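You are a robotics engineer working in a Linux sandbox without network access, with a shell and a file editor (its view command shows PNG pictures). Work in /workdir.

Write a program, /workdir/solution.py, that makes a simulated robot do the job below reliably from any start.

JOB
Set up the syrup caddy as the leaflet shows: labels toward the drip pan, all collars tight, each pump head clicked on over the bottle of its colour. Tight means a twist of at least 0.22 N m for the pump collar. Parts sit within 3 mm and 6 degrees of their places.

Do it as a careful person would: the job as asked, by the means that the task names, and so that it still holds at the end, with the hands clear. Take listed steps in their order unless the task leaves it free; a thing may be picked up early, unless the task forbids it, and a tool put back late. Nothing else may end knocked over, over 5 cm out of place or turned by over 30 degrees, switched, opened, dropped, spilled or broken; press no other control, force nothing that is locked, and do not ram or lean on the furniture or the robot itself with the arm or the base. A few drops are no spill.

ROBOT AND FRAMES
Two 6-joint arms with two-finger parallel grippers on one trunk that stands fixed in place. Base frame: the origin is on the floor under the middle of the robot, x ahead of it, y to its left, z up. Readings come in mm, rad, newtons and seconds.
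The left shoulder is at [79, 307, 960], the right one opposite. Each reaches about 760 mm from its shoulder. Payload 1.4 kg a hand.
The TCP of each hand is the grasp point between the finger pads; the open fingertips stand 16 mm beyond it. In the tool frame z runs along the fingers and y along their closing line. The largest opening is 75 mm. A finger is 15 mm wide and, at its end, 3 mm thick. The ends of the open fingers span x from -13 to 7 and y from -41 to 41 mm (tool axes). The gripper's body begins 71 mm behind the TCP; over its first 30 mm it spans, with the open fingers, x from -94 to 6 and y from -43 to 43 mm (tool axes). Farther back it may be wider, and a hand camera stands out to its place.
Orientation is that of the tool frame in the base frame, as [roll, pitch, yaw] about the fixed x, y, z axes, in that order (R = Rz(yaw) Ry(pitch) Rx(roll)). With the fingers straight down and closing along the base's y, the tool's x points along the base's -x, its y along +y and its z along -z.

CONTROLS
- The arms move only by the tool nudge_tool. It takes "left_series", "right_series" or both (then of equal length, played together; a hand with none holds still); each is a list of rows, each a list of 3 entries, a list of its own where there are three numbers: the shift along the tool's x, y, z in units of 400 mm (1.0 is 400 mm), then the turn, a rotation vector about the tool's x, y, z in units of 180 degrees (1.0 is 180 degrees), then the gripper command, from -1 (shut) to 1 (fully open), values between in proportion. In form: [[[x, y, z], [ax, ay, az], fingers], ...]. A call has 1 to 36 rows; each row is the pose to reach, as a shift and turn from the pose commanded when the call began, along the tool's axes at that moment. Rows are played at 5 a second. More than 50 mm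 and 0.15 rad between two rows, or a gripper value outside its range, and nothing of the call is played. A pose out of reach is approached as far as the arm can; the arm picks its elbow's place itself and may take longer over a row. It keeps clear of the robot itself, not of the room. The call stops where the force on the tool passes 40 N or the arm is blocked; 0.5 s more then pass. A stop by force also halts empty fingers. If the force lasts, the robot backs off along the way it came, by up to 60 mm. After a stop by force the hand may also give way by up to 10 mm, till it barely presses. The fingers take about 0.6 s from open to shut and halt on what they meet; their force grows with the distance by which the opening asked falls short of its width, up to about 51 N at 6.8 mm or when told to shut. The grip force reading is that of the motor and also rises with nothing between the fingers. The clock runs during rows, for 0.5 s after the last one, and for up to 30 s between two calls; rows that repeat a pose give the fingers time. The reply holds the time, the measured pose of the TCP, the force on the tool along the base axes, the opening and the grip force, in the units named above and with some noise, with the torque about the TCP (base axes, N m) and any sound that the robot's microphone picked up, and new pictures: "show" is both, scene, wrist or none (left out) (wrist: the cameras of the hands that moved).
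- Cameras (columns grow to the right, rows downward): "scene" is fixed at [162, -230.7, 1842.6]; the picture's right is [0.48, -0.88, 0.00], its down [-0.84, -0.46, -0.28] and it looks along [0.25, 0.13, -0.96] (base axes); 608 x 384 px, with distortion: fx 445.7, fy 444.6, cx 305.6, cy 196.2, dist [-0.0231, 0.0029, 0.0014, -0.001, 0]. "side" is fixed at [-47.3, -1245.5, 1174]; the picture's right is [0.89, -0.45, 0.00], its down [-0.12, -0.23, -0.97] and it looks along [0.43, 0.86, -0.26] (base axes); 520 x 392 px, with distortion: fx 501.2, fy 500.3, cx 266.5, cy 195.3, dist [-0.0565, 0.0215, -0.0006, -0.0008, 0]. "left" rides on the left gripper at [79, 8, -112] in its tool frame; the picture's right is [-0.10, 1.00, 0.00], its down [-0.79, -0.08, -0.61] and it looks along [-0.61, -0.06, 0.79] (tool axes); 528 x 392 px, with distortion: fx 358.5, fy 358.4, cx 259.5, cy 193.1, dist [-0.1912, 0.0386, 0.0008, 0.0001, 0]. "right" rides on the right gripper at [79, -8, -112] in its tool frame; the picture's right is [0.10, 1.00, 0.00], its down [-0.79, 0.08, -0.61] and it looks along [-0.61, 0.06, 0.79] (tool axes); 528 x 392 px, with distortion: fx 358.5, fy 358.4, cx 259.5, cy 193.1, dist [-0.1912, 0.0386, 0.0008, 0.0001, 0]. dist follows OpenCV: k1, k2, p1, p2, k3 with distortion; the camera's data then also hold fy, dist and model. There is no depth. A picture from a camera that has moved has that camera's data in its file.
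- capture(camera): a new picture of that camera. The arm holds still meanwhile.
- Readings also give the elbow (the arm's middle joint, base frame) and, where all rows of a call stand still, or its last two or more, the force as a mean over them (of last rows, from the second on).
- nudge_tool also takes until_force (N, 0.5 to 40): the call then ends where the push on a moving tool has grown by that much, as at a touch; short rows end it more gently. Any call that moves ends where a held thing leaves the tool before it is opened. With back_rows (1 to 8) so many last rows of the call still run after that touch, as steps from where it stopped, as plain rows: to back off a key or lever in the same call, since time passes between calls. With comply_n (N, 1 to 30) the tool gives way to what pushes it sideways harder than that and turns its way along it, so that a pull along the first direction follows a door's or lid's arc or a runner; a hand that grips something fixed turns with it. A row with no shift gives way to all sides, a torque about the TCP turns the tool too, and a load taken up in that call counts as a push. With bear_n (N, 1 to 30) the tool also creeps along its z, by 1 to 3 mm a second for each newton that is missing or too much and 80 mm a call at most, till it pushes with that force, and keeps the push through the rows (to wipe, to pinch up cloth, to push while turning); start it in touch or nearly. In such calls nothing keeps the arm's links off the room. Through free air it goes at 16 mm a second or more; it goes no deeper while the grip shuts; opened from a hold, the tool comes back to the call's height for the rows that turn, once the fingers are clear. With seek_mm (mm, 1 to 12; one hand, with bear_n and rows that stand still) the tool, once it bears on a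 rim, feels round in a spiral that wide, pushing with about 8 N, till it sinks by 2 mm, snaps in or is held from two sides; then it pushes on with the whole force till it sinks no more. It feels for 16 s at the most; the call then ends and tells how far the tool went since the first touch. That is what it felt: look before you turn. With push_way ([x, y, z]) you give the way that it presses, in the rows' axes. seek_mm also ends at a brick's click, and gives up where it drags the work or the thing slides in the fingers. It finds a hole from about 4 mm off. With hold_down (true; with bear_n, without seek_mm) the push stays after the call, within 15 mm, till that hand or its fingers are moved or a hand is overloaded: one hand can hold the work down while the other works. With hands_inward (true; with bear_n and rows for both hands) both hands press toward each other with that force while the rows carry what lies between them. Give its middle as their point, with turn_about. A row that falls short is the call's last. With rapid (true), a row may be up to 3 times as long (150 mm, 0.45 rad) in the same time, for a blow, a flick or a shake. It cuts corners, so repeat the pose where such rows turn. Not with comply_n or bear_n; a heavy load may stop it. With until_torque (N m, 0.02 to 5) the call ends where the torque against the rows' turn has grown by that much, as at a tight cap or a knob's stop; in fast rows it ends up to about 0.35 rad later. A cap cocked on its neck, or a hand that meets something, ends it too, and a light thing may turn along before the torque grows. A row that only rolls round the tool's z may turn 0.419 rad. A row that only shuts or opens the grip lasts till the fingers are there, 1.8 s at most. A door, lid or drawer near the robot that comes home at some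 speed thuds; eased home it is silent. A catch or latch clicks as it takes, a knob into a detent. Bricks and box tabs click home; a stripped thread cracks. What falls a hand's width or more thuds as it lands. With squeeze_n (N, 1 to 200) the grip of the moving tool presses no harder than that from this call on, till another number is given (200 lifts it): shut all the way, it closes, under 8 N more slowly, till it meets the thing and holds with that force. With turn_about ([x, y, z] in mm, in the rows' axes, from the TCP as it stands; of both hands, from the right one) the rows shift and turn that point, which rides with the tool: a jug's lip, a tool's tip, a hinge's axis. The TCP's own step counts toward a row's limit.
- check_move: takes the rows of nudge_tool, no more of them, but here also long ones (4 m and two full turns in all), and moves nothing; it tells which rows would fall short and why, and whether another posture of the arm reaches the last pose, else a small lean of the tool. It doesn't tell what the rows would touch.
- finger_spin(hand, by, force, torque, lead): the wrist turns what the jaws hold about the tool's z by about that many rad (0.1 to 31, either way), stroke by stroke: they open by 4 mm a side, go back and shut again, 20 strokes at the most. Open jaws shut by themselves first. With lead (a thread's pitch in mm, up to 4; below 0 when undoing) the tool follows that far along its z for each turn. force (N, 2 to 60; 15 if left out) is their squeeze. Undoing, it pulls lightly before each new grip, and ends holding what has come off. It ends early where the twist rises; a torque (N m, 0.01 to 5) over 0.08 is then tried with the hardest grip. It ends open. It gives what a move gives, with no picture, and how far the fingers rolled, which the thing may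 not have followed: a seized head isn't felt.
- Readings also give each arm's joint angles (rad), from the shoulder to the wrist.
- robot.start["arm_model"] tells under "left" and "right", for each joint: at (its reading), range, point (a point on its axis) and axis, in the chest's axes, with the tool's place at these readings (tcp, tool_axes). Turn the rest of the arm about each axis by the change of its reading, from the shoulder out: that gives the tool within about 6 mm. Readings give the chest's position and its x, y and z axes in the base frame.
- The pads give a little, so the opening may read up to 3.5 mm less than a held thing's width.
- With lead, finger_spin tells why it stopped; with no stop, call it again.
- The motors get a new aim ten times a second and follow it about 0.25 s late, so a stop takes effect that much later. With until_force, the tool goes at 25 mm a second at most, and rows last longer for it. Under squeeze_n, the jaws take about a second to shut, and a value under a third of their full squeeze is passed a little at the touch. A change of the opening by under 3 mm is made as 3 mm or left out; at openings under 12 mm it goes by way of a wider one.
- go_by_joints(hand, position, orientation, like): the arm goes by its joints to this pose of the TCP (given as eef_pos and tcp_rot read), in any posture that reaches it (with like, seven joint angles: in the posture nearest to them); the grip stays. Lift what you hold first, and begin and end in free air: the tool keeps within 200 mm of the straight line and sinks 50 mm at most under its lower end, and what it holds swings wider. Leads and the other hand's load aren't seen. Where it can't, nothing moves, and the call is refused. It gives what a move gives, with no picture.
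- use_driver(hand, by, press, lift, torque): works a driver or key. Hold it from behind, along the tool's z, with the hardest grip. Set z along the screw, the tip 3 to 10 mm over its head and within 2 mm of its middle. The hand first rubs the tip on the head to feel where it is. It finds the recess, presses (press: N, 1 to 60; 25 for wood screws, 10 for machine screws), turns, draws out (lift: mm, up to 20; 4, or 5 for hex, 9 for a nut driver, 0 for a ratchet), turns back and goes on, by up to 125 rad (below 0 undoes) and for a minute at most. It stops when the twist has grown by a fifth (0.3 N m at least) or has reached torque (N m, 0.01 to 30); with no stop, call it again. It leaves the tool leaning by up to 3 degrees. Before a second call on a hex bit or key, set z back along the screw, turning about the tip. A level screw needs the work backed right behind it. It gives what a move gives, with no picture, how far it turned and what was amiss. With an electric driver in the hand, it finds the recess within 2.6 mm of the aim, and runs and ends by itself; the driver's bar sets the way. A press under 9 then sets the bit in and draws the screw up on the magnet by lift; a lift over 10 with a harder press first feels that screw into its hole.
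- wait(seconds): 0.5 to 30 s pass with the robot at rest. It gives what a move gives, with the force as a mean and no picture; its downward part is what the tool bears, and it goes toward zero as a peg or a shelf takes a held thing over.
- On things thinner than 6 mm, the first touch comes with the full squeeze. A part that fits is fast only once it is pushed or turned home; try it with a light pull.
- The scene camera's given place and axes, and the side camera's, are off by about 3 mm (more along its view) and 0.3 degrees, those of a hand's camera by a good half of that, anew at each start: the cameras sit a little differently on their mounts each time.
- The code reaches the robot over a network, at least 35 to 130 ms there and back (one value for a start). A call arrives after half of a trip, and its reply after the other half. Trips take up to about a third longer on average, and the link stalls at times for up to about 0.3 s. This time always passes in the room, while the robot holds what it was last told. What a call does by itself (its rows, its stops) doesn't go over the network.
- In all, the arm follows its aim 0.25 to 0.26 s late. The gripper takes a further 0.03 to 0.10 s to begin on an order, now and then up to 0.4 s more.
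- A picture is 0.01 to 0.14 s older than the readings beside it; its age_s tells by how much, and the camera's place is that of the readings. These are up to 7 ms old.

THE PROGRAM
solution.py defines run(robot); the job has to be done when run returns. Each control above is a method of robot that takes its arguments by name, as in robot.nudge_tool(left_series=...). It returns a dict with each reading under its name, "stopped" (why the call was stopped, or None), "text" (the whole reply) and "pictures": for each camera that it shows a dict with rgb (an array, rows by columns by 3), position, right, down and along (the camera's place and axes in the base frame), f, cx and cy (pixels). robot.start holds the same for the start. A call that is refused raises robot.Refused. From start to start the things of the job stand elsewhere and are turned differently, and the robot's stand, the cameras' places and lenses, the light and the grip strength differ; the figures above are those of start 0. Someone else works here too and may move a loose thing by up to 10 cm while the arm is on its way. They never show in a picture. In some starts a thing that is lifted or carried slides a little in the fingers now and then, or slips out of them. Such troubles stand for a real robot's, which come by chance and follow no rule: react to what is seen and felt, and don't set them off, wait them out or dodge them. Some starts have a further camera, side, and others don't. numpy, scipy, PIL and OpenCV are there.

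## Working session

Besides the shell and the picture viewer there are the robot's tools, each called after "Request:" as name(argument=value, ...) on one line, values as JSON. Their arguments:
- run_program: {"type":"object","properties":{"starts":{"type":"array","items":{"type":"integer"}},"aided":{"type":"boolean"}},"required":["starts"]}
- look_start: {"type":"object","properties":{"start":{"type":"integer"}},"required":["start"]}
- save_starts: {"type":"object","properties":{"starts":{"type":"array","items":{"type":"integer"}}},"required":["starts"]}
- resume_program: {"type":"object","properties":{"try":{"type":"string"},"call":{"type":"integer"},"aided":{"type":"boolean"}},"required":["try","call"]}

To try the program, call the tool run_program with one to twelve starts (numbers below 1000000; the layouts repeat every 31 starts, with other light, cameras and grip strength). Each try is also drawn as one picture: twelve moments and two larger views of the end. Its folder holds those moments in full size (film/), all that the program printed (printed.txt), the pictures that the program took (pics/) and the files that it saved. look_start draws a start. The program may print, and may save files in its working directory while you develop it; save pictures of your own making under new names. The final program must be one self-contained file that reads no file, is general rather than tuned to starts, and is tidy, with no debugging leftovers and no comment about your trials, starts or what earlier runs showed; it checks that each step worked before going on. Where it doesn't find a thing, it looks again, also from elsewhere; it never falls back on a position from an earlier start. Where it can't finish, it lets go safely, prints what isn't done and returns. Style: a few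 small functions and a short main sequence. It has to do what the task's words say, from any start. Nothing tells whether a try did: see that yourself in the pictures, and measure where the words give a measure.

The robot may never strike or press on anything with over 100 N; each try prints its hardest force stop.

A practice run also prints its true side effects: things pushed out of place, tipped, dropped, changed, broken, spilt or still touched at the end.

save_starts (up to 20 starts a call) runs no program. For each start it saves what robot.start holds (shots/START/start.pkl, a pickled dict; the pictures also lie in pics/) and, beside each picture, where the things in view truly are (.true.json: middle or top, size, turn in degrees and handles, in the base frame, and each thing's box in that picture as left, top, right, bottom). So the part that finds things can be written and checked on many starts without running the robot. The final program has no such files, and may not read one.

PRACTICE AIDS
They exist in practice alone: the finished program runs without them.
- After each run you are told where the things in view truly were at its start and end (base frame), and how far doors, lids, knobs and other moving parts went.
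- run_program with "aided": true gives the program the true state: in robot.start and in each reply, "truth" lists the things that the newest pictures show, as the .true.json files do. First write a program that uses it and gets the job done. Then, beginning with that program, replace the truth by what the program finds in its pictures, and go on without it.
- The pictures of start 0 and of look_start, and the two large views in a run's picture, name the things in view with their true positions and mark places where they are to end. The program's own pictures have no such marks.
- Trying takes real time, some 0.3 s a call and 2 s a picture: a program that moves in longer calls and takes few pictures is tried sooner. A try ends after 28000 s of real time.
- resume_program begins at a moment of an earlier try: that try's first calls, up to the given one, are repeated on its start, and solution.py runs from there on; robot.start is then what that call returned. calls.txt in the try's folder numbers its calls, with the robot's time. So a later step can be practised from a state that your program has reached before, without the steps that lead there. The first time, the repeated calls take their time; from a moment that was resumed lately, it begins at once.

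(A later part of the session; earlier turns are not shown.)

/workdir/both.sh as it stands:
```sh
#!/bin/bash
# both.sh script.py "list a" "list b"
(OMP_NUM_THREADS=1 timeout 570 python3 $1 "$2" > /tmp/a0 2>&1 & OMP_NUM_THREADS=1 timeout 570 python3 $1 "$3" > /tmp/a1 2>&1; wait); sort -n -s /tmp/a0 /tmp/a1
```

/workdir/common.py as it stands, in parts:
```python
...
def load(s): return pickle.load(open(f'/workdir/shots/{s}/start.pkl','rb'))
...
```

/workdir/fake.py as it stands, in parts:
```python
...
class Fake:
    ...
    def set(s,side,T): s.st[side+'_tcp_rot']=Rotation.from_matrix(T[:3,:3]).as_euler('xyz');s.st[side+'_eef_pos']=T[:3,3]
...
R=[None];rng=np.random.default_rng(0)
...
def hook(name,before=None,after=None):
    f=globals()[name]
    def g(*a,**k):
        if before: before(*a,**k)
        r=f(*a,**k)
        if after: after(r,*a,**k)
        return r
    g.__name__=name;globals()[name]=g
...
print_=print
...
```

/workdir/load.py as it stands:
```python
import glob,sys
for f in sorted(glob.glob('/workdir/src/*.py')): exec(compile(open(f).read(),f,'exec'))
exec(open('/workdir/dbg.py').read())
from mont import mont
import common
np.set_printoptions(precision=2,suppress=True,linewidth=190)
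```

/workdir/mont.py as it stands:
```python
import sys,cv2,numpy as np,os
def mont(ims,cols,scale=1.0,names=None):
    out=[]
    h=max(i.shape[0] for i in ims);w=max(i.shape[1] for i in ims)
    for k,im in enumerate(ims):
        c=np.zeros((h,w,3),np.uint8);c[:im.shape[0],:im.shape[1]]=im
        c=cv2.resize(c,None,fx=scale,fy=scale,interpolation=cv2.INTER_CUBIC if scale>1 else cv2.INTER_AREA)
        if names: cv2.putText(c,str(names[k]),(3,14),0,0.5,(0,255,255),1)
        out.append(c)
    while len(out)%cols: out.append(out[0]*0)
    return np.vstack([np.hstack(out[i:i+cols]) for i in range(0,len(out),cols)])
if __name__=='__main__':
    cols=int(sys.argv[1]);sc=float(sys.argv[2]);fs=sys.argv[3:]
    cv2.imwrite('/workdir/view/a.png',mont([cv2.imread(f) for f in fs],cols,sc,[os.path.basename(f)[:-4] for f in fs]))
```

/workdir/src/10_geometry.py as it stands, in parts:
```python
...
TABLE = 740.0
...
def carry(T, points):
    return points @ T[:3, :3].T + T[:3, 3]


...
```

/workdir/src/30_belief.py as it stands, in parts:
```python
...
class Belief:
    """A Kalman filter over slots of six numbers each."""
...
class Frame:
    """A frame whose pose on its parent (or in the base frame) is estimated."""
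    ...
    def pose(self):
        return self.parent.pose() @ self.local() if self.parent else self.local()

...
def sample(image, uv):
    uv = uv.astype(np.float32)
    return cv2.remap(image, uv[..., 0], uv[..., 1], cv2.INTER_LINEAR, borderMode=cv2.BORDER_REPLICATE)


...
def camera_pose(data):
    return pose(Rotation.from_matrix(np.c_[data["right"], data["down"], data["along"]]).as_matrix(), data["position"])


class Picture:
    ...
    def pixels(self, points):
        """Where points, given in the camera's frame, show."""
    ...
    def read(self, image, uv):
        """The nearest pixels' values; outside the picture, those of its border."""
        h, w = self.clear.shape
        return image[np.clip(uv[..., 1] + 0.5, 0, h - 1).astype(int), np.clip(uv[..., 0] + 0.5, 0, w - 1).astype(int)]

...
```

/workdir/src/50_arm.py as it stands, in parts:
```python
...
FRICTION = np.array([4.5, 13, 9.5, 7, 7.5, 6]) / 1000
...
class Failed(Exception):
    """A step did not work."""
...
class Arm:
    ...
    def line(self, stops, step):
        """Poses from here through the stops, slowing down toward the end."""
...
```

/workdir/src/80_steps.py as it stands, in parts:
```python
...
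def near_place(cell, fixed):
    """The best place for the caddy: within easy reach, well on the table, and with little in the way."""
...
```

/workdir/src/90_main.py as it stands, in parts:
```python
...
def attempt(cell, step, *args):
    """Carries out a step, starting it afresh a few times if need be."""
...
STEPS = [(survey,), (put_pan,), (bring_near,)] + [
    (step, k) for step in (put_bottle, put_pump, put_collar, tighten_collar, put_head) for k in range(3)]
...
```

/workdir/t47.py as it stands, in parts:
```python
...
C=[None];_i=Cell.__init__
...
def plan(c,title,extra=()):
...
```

```bash
cd /workdir && cat t49.py; echo ----; cat fake.py | head -120; cat f.sh; ls runs/021_start63 runs/021_start63/o | head -60
```

```text
import sys;exec(open('/workdir/t47.py').read().rsplit("if __name__",1)[0])
ims=[]
def snap(c,t,m):
    ims.append(plan(c,'%d %s %.1f'%(len(ims),t.name,m.cost),[near_place(c,[c.rack])]))
    if len(ims)==4: raise Stop
hook('pick',snap)
R[0]=Fake(int(sys.argv[1]));R[0].n=int(sys.argv[1])
try: run(R[0])
except Stop: pass
while len(ims)<4: ims.append(plan(C[0],'end'))
cv2.imwrite('view/a.png',np.vstack([np.hstack(ims[i:i+2]) for i in range(0,len(ims),2)]))
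----
"""offline logic test: kinematic robot, vision replaced by the belief itself"""
exec(open('/workdir/load.py').read())
import time,traceback
FRICTION*=1e-6;BACKLASH*=1e-6;STIFFNESS*=1e6
class Fake:
    class Refused(Exception): pass
    def __init__(s,n):
        s.start=common.load(n%31);s.st={k:v for k,v in s.start.items() if k.startswith(('left_','right_'))};s.t=0;s.pics=0;s.sq=200;s.strokes=0;s.log=[]
    def T(s,side): return pose(Rotation.from_euler('xyz',s.st[side+'_tcp_rot']).as_matrix(),s.st[side+'_eef_pos'])
    def set(s,side,T): s.st[side+'_tcp_rot']=Rotation.from_matrix(T[:3,:3]).as_euler('xyz');s.st[side+'_eef_pos']=T[:3,3]
    def go_by_joints(s,hand,position,orientation,like): s.st[hand+'_tcp_rot']=orientation;s.st[hand+'_eef_pos']=position;return dict(s.st,stopped=None)
    def nudge_tool(s,**k):
        side='left' if 'left_series' in k else 'right';rows=k[side+'_series'];T=s.T(side);s.t+=.2*len(rows)+.7
        for r in rows:
            P=T@twist(np.r_[np.array(r[0])*400,np.array(r[1])*np.pi])
            if min((inverse(SIDES[side],P)-LOW).min(),(HIGH-inverse(SIDES[side],P)).min())<0: s.log.append('REACH');break
        s.set(side,P);g=rows[-1][2];s.sq=k.get('squeeze_n',s.sq)
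        s.st[side+'_width']=(g+1)*37.5 if g>-1 else GRIP_WIDTH.get(s.aim.kind,30)-1.3
        s.st[side+'_moment']=[0,0,.5];stop=None
        if 'until_torque' in k:
            s.strokes+=abs(untwist(inv(T)@P)[5]) if len(rows)<20 else .125*len(rows)
            if s.strokes>19: s.strokes=0;stop='torque'
        return dict(s.st,stopped=stop,text='heard: snap' if 'bear_n' in k else '')
R=[None];rng=np.random.default_rng(0)
def look(c,arm):
    R[0].pics+=1;back=inv(arm.camera.pose())
    for t in c.things: t.agreement=.7
    for b in c.bottles:
        for k in range(4):
            T=back@b.pose()@quarter(k);p=carry(T,LABEL.mean(0))
            if facing(T)>.25 and abs(p[0]/p[2])<.7 and -.55<p[1]/p[2]<.25 and p[2]>0 and not any(t.shape.hides(carry(inv(t.pose())@b.pose()@quarter(k),LABEL),inv(back@t.pose())[:3,3]).mean()>.5 for t in c.things if t is not b): b.faces[k]+=facing(T)*(1 if k==b.true else -1)
Cell.look=look
def survey(c):
    for a in c.arms: c.park(a)
    tr=common.truth(R[0].n%31);free=list(c.parts)
    for t in tr:
        k,col=kind_of(t)
        if k and k!='pump':
            p=next(p for p in free if (p.kind,p.colour)==(k,col));free.remove(p);T=tpose(t)
            if k=='bottle': p.true=rng.integers(4);T=T@quarter(-p.true)
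            p.put(T,spread(1,.3,.002,.01))
    if c.rack.lost:
        ps=np.array([t['centre'] for t in tr if kind_of(t)[0]=='pump']);d=ps[ps[:,0].argmax()]-ps[ps[:,0].argmin()];c.rack.put(flat(*ps[:,:2].mean(0),TABLE,np.arctan2(d[1],d[0])),np.ones(6))
    pic=Picture(R[0].start["pictures"]["scene"],c.camera);balance(pic,[]);c.low[0]=front_edge(pic);c.high[0]=c.low[0]+380
    if R[0].n>30:
        g=np.random.default_rng(R[0].n)
        for a in c.arms: c.belief.x[a.zero]=g.normal(size=6)*[.012,.012,.012,.05,.04,.05];c.park(a)
        for t in g.permutation([t for t in c.things if t.parent is None and t is not c.rack])[:3]:
            for _ in range(50):
                a=g.uniform(0,7);T=shifted(t.pose(),g.uniform(40,100)*np.array([np.cos(a),np.sin(a),0]))@flat(yaw=g.normal()*.1)
                P=carry(T,t.shape.footprint)
                if c.room(P,[(u.shape,u.pose()) for u in c.things if u is not t])>20 and P[:,1].min()>c.rack.pose()[1,3]: t.guess=T;break
    for a in c.arms:
        loose=np.array([t.pose()[:3,3] for t in c.things if t.parent is None and t is not c.rack])
        look_at(c,c.caddy.pose()[:3,3],380,[a]);look_at(c,loose[np.argsort(np.abs(loose[:,1]-300*a.s))[:4]].mean(0),320,[a])
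    y=[t.pose()[1,3] for t in c.things];c.sides=min(y),max(y)+30
def hook(name,before=None,after=None):
    f=globals()[name]
    def g(*a,**k):
        if before: before(*a,**k)
        r=f(*a,**k)
        if after: after(r,*a,**k)
        return r
    g.__name__=name;globals()[name]=g
L=lambda x:R[0].log.append(x)
hook('reach_for',lambda c,arm,t,*a:setattr(R[0],'aim',t))
hook('pick',lambda c,t,m:L('%s:%s%d'%(t.kind[:2],m.arm.side[0],round(np.degrees(tilt_of(GRASPS[t.kind][m.grip]))))+('(%d)'%m.cost if m.cost>6 else '')))
hook('set_down',lambda *a:L('v'))
hook('drag',lambda c,g:L('DRAG%s'%(g-c.caddy.pose())[:2,3].astype(int)),lambda r,c,g:L('over%d'%overreach(c,c.caddy.pose())))
hook('strokes',None,lambda r,*a:L('T%s%d/%d'%(r[0].side[0],np.degrees(r[1])+.5,np.degrees(r[2][0]-r[2][-1]))))
hook('viewpoints',lambda c,t,d,a:L('o') if d==260 else 0)
def chk(r,arm,goal,obst):
    balls=hand_balls(arm.opening)
    if arm.held: balls=np.vstack([balls,load_balls(arm.held,arm.held.local())])
    path=[arm.pose()]
    for T in r: path+=between(path[-1],T,10,.05)
    g=clearance(obst,path,balls)
    if g.min()<min(g[0],g[-1],12)-3: L('GAP%d'%g.min())
hook('route',None,chk)
STEPS[0]=(survey,)
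print_=print
def print(*a,**k): L('!'+' '.join(map(str,a)) if a[0]!='Not done:' else '_')
if __name__=='__main__':
    for n in eval(sys.argv[1]):
        R[0]=Fake(n);R[0].n=n;t0=time.time()
        try: run(R[0])
        except Exception: L(traceback.format_exc())
        print_(n,'%ds %dp cpu%d'%(R[0].t,R[0].pics,time.time()-t0),*R[0].log,flush=True)
./both.sh fake.py "$1" "$2" | sed 's/ pu:r[23][05]//g; s/ co:[lr][123][05]//g; s/ he:r15//g; s/ he:l[123][05] v//g; s/ T[lr]1[05]\/\(1[6-9][0-9]\|2[0-9][0-9]\)//g; s/ bo:[lr][123][05]//g; s/ [ov]\b//g' | cut -c1-250
runs/021_start63:
calls.txt
film
film.png
o
pics
printed.txt
say.txt
solution.py

runs/021_start63/o:
0000.cell
0003.jpg
0003.pkl
0005.jpg
0005.pkl
0007.jpg
0007.pkl
0010.jpg
0010.pkl
0012.cell
0012.jpg
0012.pkl
0016.jpg
0016.pkl
0018.jpg
0018.pkl
0030.jpg
0030.pkl
0033.jpg
0033.pkl
0035.jpg
0035.pkl
0040.jpg
0040.pkl
0046.jpg
0046.pkl
0050.jpg
0050.pkl
0052.jpg
0052.pkl
0066.jpg
0066.pkl
0069.jpg
0069.pkl
0072.jpg
0072.pkl
0074.jpg
0074.pkl
0079.jpg
0079.pkl
0085.jpg
0085.pkl
0087.jpg
0087.pkl
0089.jpg
0089.pkl
0096.jpg
0096.pkl
0102.jpg
```

```bash
cd /workdir && grep -l "left the tool" runs/*/say.txt; grep -B7 -A6 "stopped in row.*left the tool.*\[" runs/021_start63/say.txt | cut -c1-200 | tail -32; grep -h "XX" runs/019_*/say.txt runs/021_*/say.txt | sed 's/\[[^]]*\] //' | cut -c1-70| sort | uniq -c
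```

```text
runs/021_start63/say.txt
[12 28s]      pump q=- true[ 615 -351  819] z752 yaw-93 tilt0 e-t[ 1.9 -4.   0.4]
[12 28s] bounds [ 328.  -384.8] [708. 600.] (np.float64(-354.84946570845665), np.float64(373.21546212819777))
[12 28s] == put_pan real 54 cpu 7
[12 28s] pick pan left tilt 35 cost 33.47 to [520. 165. 740.]
[16 42s]   look pan q=0.90 true[ 441 -161  749] z740 yaw-86 tilt0 e-t[ 3.1 -3.4  0.1] dyaw -1.0 | caddy 0.84
[18 44s]   look pan q=0.88 true[ 441 -161  749] z740 yaw-86 tilt0 e-t[ 2.9 -3.2 -0.1] dyaw -1.0 | caddy 0.79
[22 50s]   reached miss [ 0.9 -0.5 -0.2]
[24 54s] !! nudge_tool ('stopped in row 6 (left hand): the held thing left the tool; the commanded pose is now the measured one', [])
[25 55s] XX stopped in row 6 (left hand): the held thing left the tool; the commanded pose is now the measured one
[26 56s]    tw tip[ 448.5 -167.5  785.3] lag[ 0.1  0.8 -1.9] F[-1.1, -0.4, -0.6] M[-0.02, -0.03, 0.01] w0.0
[30 65s]   find pan [(1.24, 444, -164), (1.11, 445, -175)] was None None
[30 65s] pick pan left tilt 35 cost 33.51 to [520. 165. 740.]
[33 76s]   look pan q=0.91 true[ 442 -157  749] z740 yaw-86 tilt0 e-t[ 2.1 -5.  -0.7] dyaw -1.1 | caddy 0.81
[35 78s]   look pan q=0.88 true[ 442 -157  749] z740 yaw-86 tilt0 e-t[ 2.  -4.9 -0.8] dyaw -1.1 | caddy 0.79
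--
[193 309s]    f [-0.  -0.  -1.5]  tip[538.2 345.8 749.3] lag[ 5.7 -3.9 -7.8] F[-3.6, -0.2, 3.4] M[0.06, 0.03, 0.03] w39.7
[197 313s]   look pan q=0.81 true[534 344 752] z743 yaw-1 tilt0 e-t[ 3.3  1.6 -2.9] dyaw 0.7 | caddy None
[197 313s] XX no good grip was found for the pan
[197 313s] pick pan left tilt 20 cost 32.35 to [540. 345. 740.]
[199 316s]   look pan q=0.81 true[534 344 752] z743 yaw-1 tilt0 e-t[ 3.3  1.7 -2.9] dyaw 0.7 | caddy None
[201 318s]   look pan q=0.77 true[534 344 752] z743 yaw-1 tilt0 e-t[ 3.3  1.8 -2.8] dyaw 0.6 | caddy None
[203 321s]   reached miss [-0.2  0.2 -0.9]
[205 325s] !! nudge_tool ('stopped in row 6 (left hand): the held thing left the tool; the commanded pose is now the measured one', [])
[206 326s] XX stopped in row 6 (left hand): the held thing left the tool; the commanded pose is now the measured one
[207 327s]    tw tip[545.4 347.4 781.7] lag[2.5 1.  2.4] F[1.2, -0.5, 0.2] M[-0.01, 0.03, 0.02] w0.0
[211 333s]   find pan [(0.76, 537, 345), (0.71, 527, 345)] was None None
[214 338s]   look pan LOST | caddy None
[214 338s]   find pan [(1.56, 537, 344), (1.49, 526, 344)] was None None
[214 338s] pick pan left tilt 20 cost 32.35 to [540. 345. 740.]
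      3 XX no good grip was found for the pan
      1 XX stopped in row 11 (right hand): the torque grew by the amount asked
      3 XX stopped in row 12 (right hand): the torque grew by the amount asked
      2 XX stopped in row 13 (right hand): the torque grew by the amount asked
      1 XX stopped in row 14 (left hand): the torque grew by the amount asked;
      6 XX stopped in row 14 (right hand): the torque grew by the amount asked
      6 XX stopped in row 15 (right hand): the torque grew by the amount asked
      3 XX stopped in row 16 (right hand): the torque grew by the amount asked
      4 XX stopped in row 17 (right hand): the torque grew by the amount asked
      2 XX stopped in row 20 (right hand): the torque grew by the amount asked
      1 XX stopped in row 21 (right hand): the torque grew by the amount asked
      1 XX stopped in row 23 (right hand): the torque grew by the amount asked
      1 XX stopped in row 24 (left hand): the torque grew by the amount asked;
      1 XX stopped in row 24 (right hand): the torque grew by the amount asked
      2 XX stopped in row 6 (left hand): the held thing left the tool; the com
      1 XX stopped in row 6 (right hand): the torque grew by the amount asked;
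      1 XX stopped in row 7 (left hand): the torque grew by the amount asked; 
      1 XX stopped in row 7 (right hand): the torque grew by the amount asked;
      1 XX stopped in row 8 (right hand): the torque grew by the amount asked;
      4 XX the arm fell short
      2 XX the blue bottle does not go in
      1 XX the blue head does not show where it was
      1 XX the caddy does not show where it was
      1 XX the collar does not go all the way down
      1 XX the collar has moved
      1 XX the red bottle has moved
      6 XX the red head does not show where it was
      1 XX the yellow head does not click on
      1 XX the yellow head does not show where it was
      1 XX the yellow head has moved
      3 XX the yellow head is nowhere to be seen
      1 XX there is no way to reach the pan or its place
```

```bash
cd /workdir && cat t47.py; cat load.py
```

```text
"""plan view of the fake run at the first costly pick / failure"""
import sys;src=open('/workdir/fake.py').read().split("if __name__")[0];exec(src)
C=[None];_i=Cell.__init__
def init(c,r): _i(c,r);C[0]=c
Cell.__init__=init
def plan(c,title,extra=()):
    im=np.full((560,1150,3),255,np.uint8);P=lambda p:(int(575-p[1]),int(760-p[0]))
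    for x in (c.low[0],c.high[0]): cv2.line(im,P((x,-575)),P((x,575)),(0,0,0))
    for y in c.sides: cv2.line(im,P((200,y)),P((760,y)),(200,200,200))
    for s in (1,-1):
        for r in (465,560): cv2.circle(im,P((60,300*s)),r,(220,200,200))
    for t in c.things:
        col={'red':(0,0,255),'blue':(255,0,0),'yellow':(0,200,220)}.get(t.colour,(90,90,90))
        for h in t.shape.hulls: cv2.polylines(im,[cv2.convexHull(np.array([P(p) for p in carry(t.pose(),h)]))],True,col)
    for t in common.truth(R[0].n%31):
        if kind_of(t)[0] is None and 'centre' in t: cv2.circle(im,P(t['centre']),5,(0,160,0),-1)
    for T in extra:
        for h in c.caddy.shape.hulls: cv2.polylines(im,[cv2.convexHull(np.array([P(p) for p in carry(T,h)]))],True,(0,200,0))
    cv2.putText(im,title,(5,20),0,.7,(0,0,0));return cv2.resize(im,None,fx=.7,fy=.7,interpolation=cv2.INTER_AREA)
class Stop(BaseException): pass
def bad(c,t,m):
    if m.cost>25: raise Stop
hook('pick',bad);_a=Failed.__init__
def fi(e,*a): raise Stop
Failed.__init__=fi
if __name__=='__main__':
  ims=[]
  for n in eval(sys.argv[1]):
    R[0]=Fake(n);R[0].n=n
    try: run(R[0])
    except Stop: pass
    ims.append(plan(C[0],str(n),[near_place(C[0],[C[0].rack])]))
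  cv2.imwrite('view/a.png',np.vstack([np.hstack(ims[i:i+2]) for i in range(0,len(ims),2)]))
import glob,sys
for f in sorted(glob.glob('/workdir/src/*.py')): exec(compile(open(f).read(),f,'exec'))
exec(open('/workdir/dbg.py').read())
from mont import mont
import common
np.set_printoptions(precision=2,suppress=True,linewidth=190)
```

```bash
cd /workdir && cat > t51.py <<'E'
"""load a dumped cell and run the fake robot from there: t51.py RUN_START CALL [step index]"""
import sys;exec(open('/workdir/t47.py').read().rsplit("if __name__",1)[0])
import pickle
class Unpk(pickle.Unpickler):
    def persistent_load(s,k): return R[0] if k=='spy' else globals()[k]
def load_cell(d,call):
    n=int(d.split('start')[1]);R[0]=Fake(n);R[0].n=n
    c=C[0]=Unpk(open('runs/%s/o/%04d.cell'%(d,call),'rb')).load()
    for a in c.arms: R[0].set(a.side,a.reading);a.command=a.reading;a.bias*=0;a.friction=FRICTION;a.play*=0
    for b in c.bottles: b.true=0
    return c
if __name__=='__main__':
    c=load_cell(sys.argv[1],int(sys.argv[2]));ims=[]
    Failed.__init__=_a
    def bad(c,t,m): pass
    def snap(c,t,m):
        if len(ims)<4: ims.append(plan(c,'%d %s %.1f'%(len(ims),t.name,m.cost),[near_place(c,[c.rack])]))
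    hook('pick',snap)
    try:
        for st in STEPS[int(sys.argv[3]):]:
            if not attempt(c,*st): break
    except Stop: pass
    print_(*R[0].log)
    while len(ims)<4: ims.append(plan(C[0],'end'))
    cv2.imwrite('view/a.png',np.vstack([np.hstack(ims[i:i+2]) for i in range(0,len(ims),2)]))
E
python3 t51.py 021_start63 12 1 | cut -c1-600
```

```text
(no output)
```

View /workdir/view/a.png

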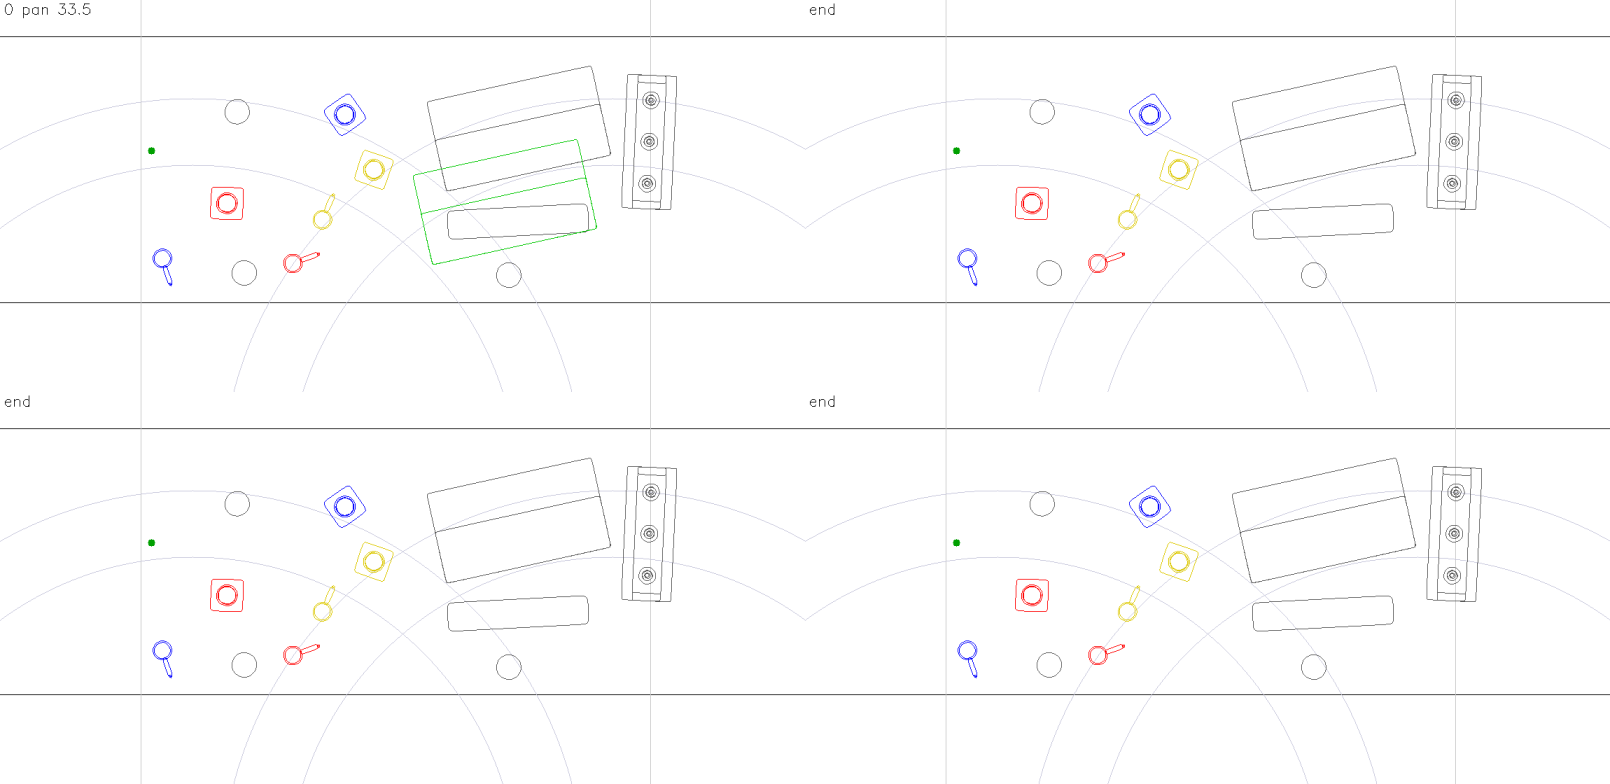

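```bash
cd /workdir && cat > t52.py <<'E'
exec(open('/workdir/load.py').read())
ims=[]
for n in eval(sys.argv[1]):
    st=common.load(n);b=Belief();cam=Frame(b,camera_pose(st['pictures']['scene']),np.ones(6));pic=Picture(st['pictures']['scene'],cam)
    xs=np.arange(760,130,-2.5);ys=np.arange(750,-750,-2.5)
    g=np.array([[[x,y,TABLE] for y in ys] for x in xs])
    im=sample(st['pictures']['scene']['rgb'],pic.pixels(carry(inv(cam.pose()),g)))[...,::-1].copy()
    for y in range(-700,701,100): cv2.line(im,(int((750-y)/2.5),0),(int((750-y)/2.5),6),(0,0,255));cv2.putText(im,str(y//100),(int((750-y)/2.5)-4,16),0,.35,(0,0,255))
    cv2.putText(im,str(n),(5,240),0,.6,(0,255,0));ims.append(im)
cv2.imwrite('view/a.png',np.vstack([np.hstack(ims[i:i+3]) for i in range(0,len(ims),3)]))
E
python3 t52.py "[1,13,21,29,0,2,3,4,5,6,7,8]"
```

```text
(no output)
```

View /workdir/view/a.png

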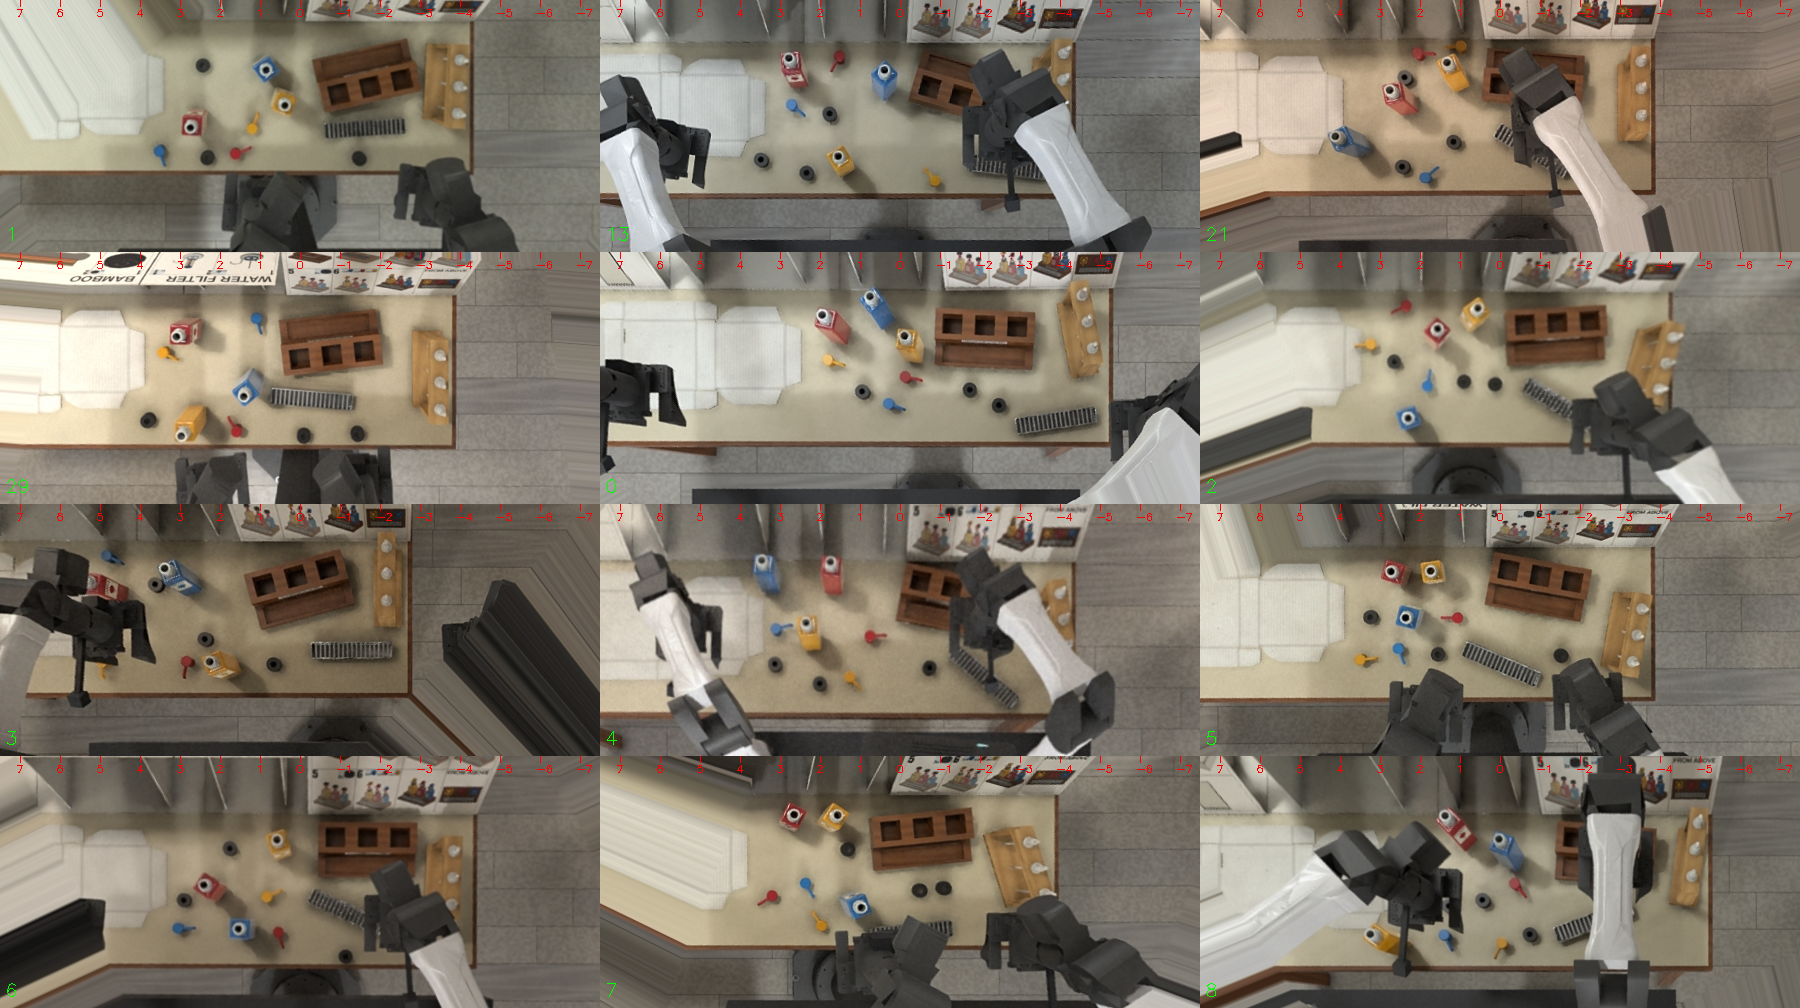

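```bash
cd /workdir && for s in 73 88 91; do echo "#### $s"; grep -n "XX" runs/021_start$s/say.txt | cut -c1-120; done; echo; grep -B12 -A8 "XX the arm fell short" runs/021_start73/say.txt | cut -c1-210; echo; grep -B16 -A12 "XX the collar does not go all" runs/021_start88/say.txt | cut -c1-210
```

```text
#### 73
122:[150 252s] XX the red bottle has moved
135:[170 287s] XX the arm fell short
#### 88
56:[45 82s] XX the red head does not show where it was
263:[455 759s] XX the collar does not go all the way down
#### 91
127:[175 267s] XX there is no way to reach the pan or its place
166:[238 352s] XX the caddy does not show where it was

[150 252s] front 3 [0.  0.  0.  0.7] label yaw -97.53 red bottle q=0.70 true[616 280 803] z740 yaw-97 tilt0 e-t[ 5.1 -5.4  0.6] dyaw -0.5
[150 252s] pick red bottle left tilt 35 cost 2.19 to [ 457. -116.  752.]
[152 255s]   look red bottle q=0.72 true[616 280 803] z740 yaw-97 tilt0 e-t[ 5.  -5.6  0.5] dyaw -0.7 | caddy None [0.  0.  0.  1.5]
[154 257s]   look red bottle q=0.65 true[616 280 803] z740 yaw-97 tilt0 e-t[ 5.  -5.7  0.5] dyaw -0.8 | caddy None [0.  0.  0.  2.3]
[155 259s]   reached miss [-0.3 -0.8 -0.8]
[157 263s]   picked w 44.50
[160 271s]   look red bottle q=0.52 true[ 454 -107  849] z786 yaw-91 tilt1 e-t[-1.3 -4.8  1. ] dyaw -0.7 | caddy 0.78 rel [-5.1  5.1 34.3  0.7  0.9 -0.6] [0.  0.  0.  3.1]
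[163 275s]   lined [ 0.2 -0.1 34.3 -0.2 -0.2  0.1]
[164 277s]    h [-0.5  0.4 24.5  0.1  0.1  0.1]
[166 281s]    h [-0.5  0.1  0.6  0.2  0.1 -0. ]
[166 281s]   fitted [-0.5  0.1  0.6  0.2  0.1 -0. ] tip[ 459.7 -116.5  821.8] lag[ 2.7  0.8 -3.7] F[2.5, -3.4, 0.2] M[-0.01, 0.03, -0.01] w44.5
[168 284s] !! nudge_tool (None, ["left hand out of reach, approached as far as the arm can: row 1 (row 1: the arm can't take that pose from this posture; short by 0.0 mm and 0.052 rad)"])
[170 287s] XX the arm fell short
[170 287s] front 3 [0.  0.  0.  3.1] label yaw -91.13 red bottle q=0.52 true[ 457 -111  815] z752 yaw-90 tilt0 e-t[-0.4 -5.2  0.7] dyaw -1.1
[170 287s] == put_bottle 2 real 539 cpu 23
[170 287s] front 3 [0.  0.  0.  0.9] label yaw -14.02 blue bottle q=- true[414 346 803] z740 yaw-14 tilt0 e-t[ 5.4 -2.5  0.6] dyaw -0.0
[170 287s] pick blue bottle left tilt 20 cost 3.66 to [500.  87. 740.]
[173 294s]   look blue bottle q=0.73 true[414 346 803] z740 yaw-14 tilt0 e-t[ 5.4 -2.8  0.7] dyaw -0.0 | caddy None [ 0.   0.  -0.6  0.9]
[175 296s]   look blue bottle q=0.67 true[414 346 803] z740 yaw-14 tilt0 e-t[ 5.5 -2.6  0.7] dyaw -0.1 | caddy None [ 0.   0.  -1.2  0.9]
[177 299s]   reached miss [ 0.   0.5 -0.8]
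[179 303s]   picked w 44.50

[421 708s]   fitted [ 1.   0.4 -1.2  0.1 -0.6  0.1] tip[479.8  23.3 878.3] lag[ -6.2  -7.3 -22. ] F[-0.9, -0.5, 4.2] M[-0.06, -0.08, -0.01] w34.5
[425 712s]   look collar q=0.81 true[476  21 882] z874 yaw48 tilt0 e-t[2.  0.9 0.3] | caddy 0.69
[425 712s] == put_collar 2 real 1061 cpu 60
[425 712s] pick collar left tilt 30 cost 2.59 to [465. -55. 874.]
[429 722s]   look collar q=0.83 true[411 356 748] z740 yaw103 tilt0 e-t[ 1.3  1.7 -0.1] | caddy 0.54
[431 724s]   look collar q=0.84 true[411 356 748] z740 yaw103 tilt0 e-t[ 1.3  1.7 -0.1] | caddy 0.55
[434 728s]   reached miss [-0.1 -0.1  0.1]
[436 732s]   picked w 33.60
[439 738s]   look collar q=0.78 true[462 -56 929] z921 yaw109 tilt0 e-t[ 2.7 -0.3  0.2] | caddy None rel [ 1.  -0.8 47.4  0.  -0.6  0.1]
[444 744s]   lined [ 1.6  0.4 42.1  0.1 -0.1  0.2]
[445 746s]    h [-0.5  0.  33.4 -0.   0.   0.1]
[447 747s]   look collar q=0.82 true[460 -55 914] z906 yaw109 tilt1 e-t[3.5 0.  0.3] | caddy None rel [-0.9 -0.6 32.6  0.1  0.3 -0.1]
[451 752s]   lined [ 0.1 -1.5 30.5  0.  -0.  -0.2]
[452 754s]    h [-2.8  0.5 16.1  0.   0.6  0.1]
[454 758s]    h [ 9.7  0.3 12.6 -0.1 -2.9  0.1]
[455 759s]    h [ 3.4  0.3  5.8  0.  -1.3  0. ]
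[455 759s] XX the collar does not go all the way down
[459 768s]   look collar q=0.84 true[518 200 771] z763 yaw163 tilt0 e-t[ 2.4  1.2 -0.2] | caddy 0.81
[461 772s]    f [-0.  -0.  -1.5]  tip[518.7 202.5 742.9] lag[ -8.1   2.2 -14.8] F[-0.3, 0.2, 4.5] M[0.08, 0.02, -0.05] w33.6
[465 776s]   look collar q=0.89 true[517 202 748] z740 yaw163 tilt0 e-t[ 2.2  0.8 -0.2] | caddy 0.80
[465 776s] pick collar left tilt 30 cost 2.55 to [465. -55. 874.]
[467 778s]   look collar q=0.89 true[517 202 748] z740 yaw163 tilt0 e-t[ 2.1  0.7 -0.2] | caddy 0.77
[469 780s]   look collar q=0.89 true[517 202 748] z740 yaw163 tilt0 e-t[ 2.2  0.7 -0.2] | caddy 0.79
[470 782s]   reached miss [-0.  -0.7 -0. ]
[472 786s]   picked w 33.60
[475 792s]   look collar q=0.77 true[461 -56 927] z919 yaw108 tilt0 e-t[ 3.1  0.3 -0.1] | caddy None rel [ 0.2 -0.9 45.2 -0.1 -0.  -0.1]
[480 798s]   lined [-1.4  0.4 42.1  0.   0.2  0.1]
[481 800s]    h [-0.6 -1.  29.4 -0.   0.  -0.1]
[483 802s]   look collar q=0.81 true[461 -56 914] z906 yaw108 tilt0 e-t[2.8 0.4 0.5] | caddy None rel [-0.1 -1.  32.8  0.  -0.  -0.1]
```

```bash
cd /workdir && grep -vE "^\[[0-9]+ [0-9]+s\]    f|   h " runs/021_start91/say.txt | awk '/bounds/{p=1} p' | cut -c1-200 | head -50
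```

```text
[12 28s] bounds [ 268.  -334.7] [648. 600.] (np.float64(-310.0252268589403), np.float64(409.05494202615955))
[12 28s] == put_pan real 58 cpu 7
[12 28s] pick pan right tilt 15 cost 6.48 to [ 360. -150.  740.]
[15 36s]   look pan q=0.86 true[402 -28 749] z740 yaw-95 tilt0 e-t[-7.2  3.1 -0.6] dyaw 0.7 | caddy 0.82
[17 38s]   look pan q=0.81 true[402 -28 749] z740 yaw-95 tilt0 e-t[-7.2  3.1 -0.7] dyaw 0.7 | caddy 0.90
[20 43s]   reached miss [-2.3 -2.1 -0.3]
[22 46s]   picked w 39.50
[24 49s]   look pan q=0.78 true[ 366 -153  771] z761 yaw-90 tilt0 e-t[-5.9  3.7 -2.3] dyaw -0.4 | caddy 0.86
[30 57s]   look pan q=0.88 true[ 362 -155  749] z740 yaw-90 tilt0 e-t[-5.9  2.5 -0.1] dyaw 0.5 | caddy 0.84
[30 57s] drag [-60. -40.]
[33 64s]   look caddy q=0.81 true[544 -73 761] z740 yaw97 tilt0 e-t[-6.5  3.6 -0.2] dyaw -0.1 | caddy 0.81
[35 66s]   look caddy q=0.80 true[544 -73 761] z740 yaw97 tilt0 e-t[-6.4  3.6 -0.2] dyaw -0.1 | caddy 0.80
[37 69s]   reached miss [-0.2 -0.3 -0.7]
[42 78s]    tw tip[446.4 -66.2 768.4] lag[ 1.4 -0.7  1.2] F[-0.4, 0.1, -1.4] M[0.09, -0.16, 0.1] w30.2
[43 79s]    tw tip[445.9 -65.3 768.4] lag[1.5 0.2 0.5] F[1.5, -0.2, 0.2] M[-0.01, 0.14, 0.13] w30.2
[46 82s]   look caddy q=0.75 true[ 487 -101  761] z740 yaw101 tilt0 e-t[-6.5  3.1 -0. ] dyaw -0.1 | caddy 0.75
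[49 86s]   look caddy q=0.86 true[ 487 -101  761] z740 yaw101 tilt0 e-t[-6.3  2.9 -0.1] dyaw -0.1 | caddy 0.86
[49 86s]   dragged, off [ -3.4 -11.5] over 38.67
[49 86s] pick blue bottle left tilt 15 cost 1.85 to [440. 190. 740.]
[53 99s]   look blue bottle q=0.75 true[445 121 803] z740 yaw-52 tilt0 e-t[-6.6  2.8  0.6] dyaw 1.1 | caddy 0.68 [-0.1  0.  -0.5  0.8]
[55 102s]   look blue bottle q=0.70 true[445 121 803] z740 yaw-52 tilt0 e-t[-6.6  2.8  0.6] dyaw 1.1 | caddy 0.66 [-0.1  0.  -1.1  0.8]
[56 104s]   reached miss [ 0.7 -0.8 -0.5]
[58 108s]   picked w 44.20
[60 111s]   look blue bottle q=0.57 true[445 186 823] z760 yaw-1 tilt0 e-t[-6.3  1.8  0.5] dyaw 0.8 | caddy 0.72 [-0.1  0.  -1.7  0.8]
[66 119s]   look blue bottle q=0.77 true[443 188 803] z740 yaw0 tilt0 e-t[-6.1  2.7  0.6] dyaw 0.1 | caddy 0.76 [-0.1  0.  -2.2  0.8]
[66 119s] drag [-15. 100.]
[70 129s]   look caddy q=0.27 true[555 -88 761] z740 yaw102 tilt0 e-t[-73.8 -10.2   0.1] dyaw -0.9 | caddy 0.27
[72 132s]   look caddy q=0.27 true[555 -88 761] z740 yaw102 tilt0 e-t[-73.8 -10.2   0.1] dyaw -0.9 | caddy 0.27
[73 134s]   reached miss [ 0.5  0.2 -1.1]
[75 136s]    tw tip[450.3 -62.3 771.3] lag[0.4 0.9 0.6] F[1.1, 0.4, 0.6] M[-0.02, -0.01, -0.02] w0.0
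[76 137s]    tw tip[450.1 -62.4 771.2] lag[0.9 1.1 0.7] F[0.2, 0.3, 0.1] M[0.0, 0.03, 0.0] w0.0
[79 141s]   look caddy q=0.34 true[555 -88 761] z740 yaw102 tilt0 e-t[-65.5  -8.6  -0. ] dyaw -0.6 | caddy 0.34
[82 144s]   look caddy q=0.16 true[555 -88 761] z740 yaw102 tilt0 e-t[-65.5  -8.6  -0. ] dyaw -0.6 | caddy 0.16
[82 144s]   dragged, off [-23.3  98.5] over 225.00
[82 144s] drag [-30.  80.]
[85 150s]   look caddy q=0.27 true[555 -88 761] z740 yaw102 tilt0 e-t[-65.5  -8.7  -0. ] dyaw -0.6 | caddy 0.27
[87 152s]   look caddy q=0.32 true[555 -88 761] z740 yaw102 tilt0 e-t[-66.6  -8.7   0. ] dyaw -0.6 | caddy 0.32
[88 154s]   reached miss [ 0.1  1.3 -0.1]
[90 157s]    tw tip[453.  -65.1 768. ] lag[0.8 1.3 0.5] F[1.6, 0.8, -1.2] M[-0.03, 0.02, -0.07] w0.0
[91 158s]    tw tip[452.9 -65.1 767.9] lag[1.  0.3 0.9] F[-1.4, 0.6, -1.1] M[-0.01, 0.0, -0.02] w0.0
[94 161s]   look caddy q=0.29 true[555 -88 761] z740 yaw102 tilt0 e-t[-67.1 -10.    0. ] dyaw -1.0 | caddy 0.29
[97 165s]   look caddy q=0.17 true[555 -88 761] z740 yaw102 tilt0 e-t[-67.1 -10.    0. ] dyaw -1.0 | caddy 0.17
[97 165s]   dragged, off [-28.4  81.4] over 225.00
[97 165s] drag [-30.  80.]
[100 170s]   look caddy q=0.29 true[555 -88 761] z740 yaw102 tilt0 e-t[-67.1 -10.    0. ] dyaw -1.0 | caddy 0.29
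[102 172s]   look caddy q=0.31 true[555 -88 761] z740 yaw102 tilt0 e-t[-65.   -9.8  -0.1] dyaw -0.8 | caddy 0.31
[103 174s]   reached miss [-0.   0.9 -1.5]
[105 176s]    tw tip[456.1 -64.7 769.6] lag[1.4 1.2 0.7] F[-0.2, -0.5, 1.2] M[0.0, 0.0, -0.04] w0.0
[106 178s]    tw tip[456.1 -64.7 769.6] lag[1.2 1.4 1. ] F[-0.7, -0.1, -0.4] M[0.0, 0.03, -0.07] w0.0
[109 181s]   look caddy q=0.29 true[555 -88 761] z740 yaw102 tilt0 e-t[-63.9  -9.5   0. ] dyaw -0.8 | caddy 0.29
```

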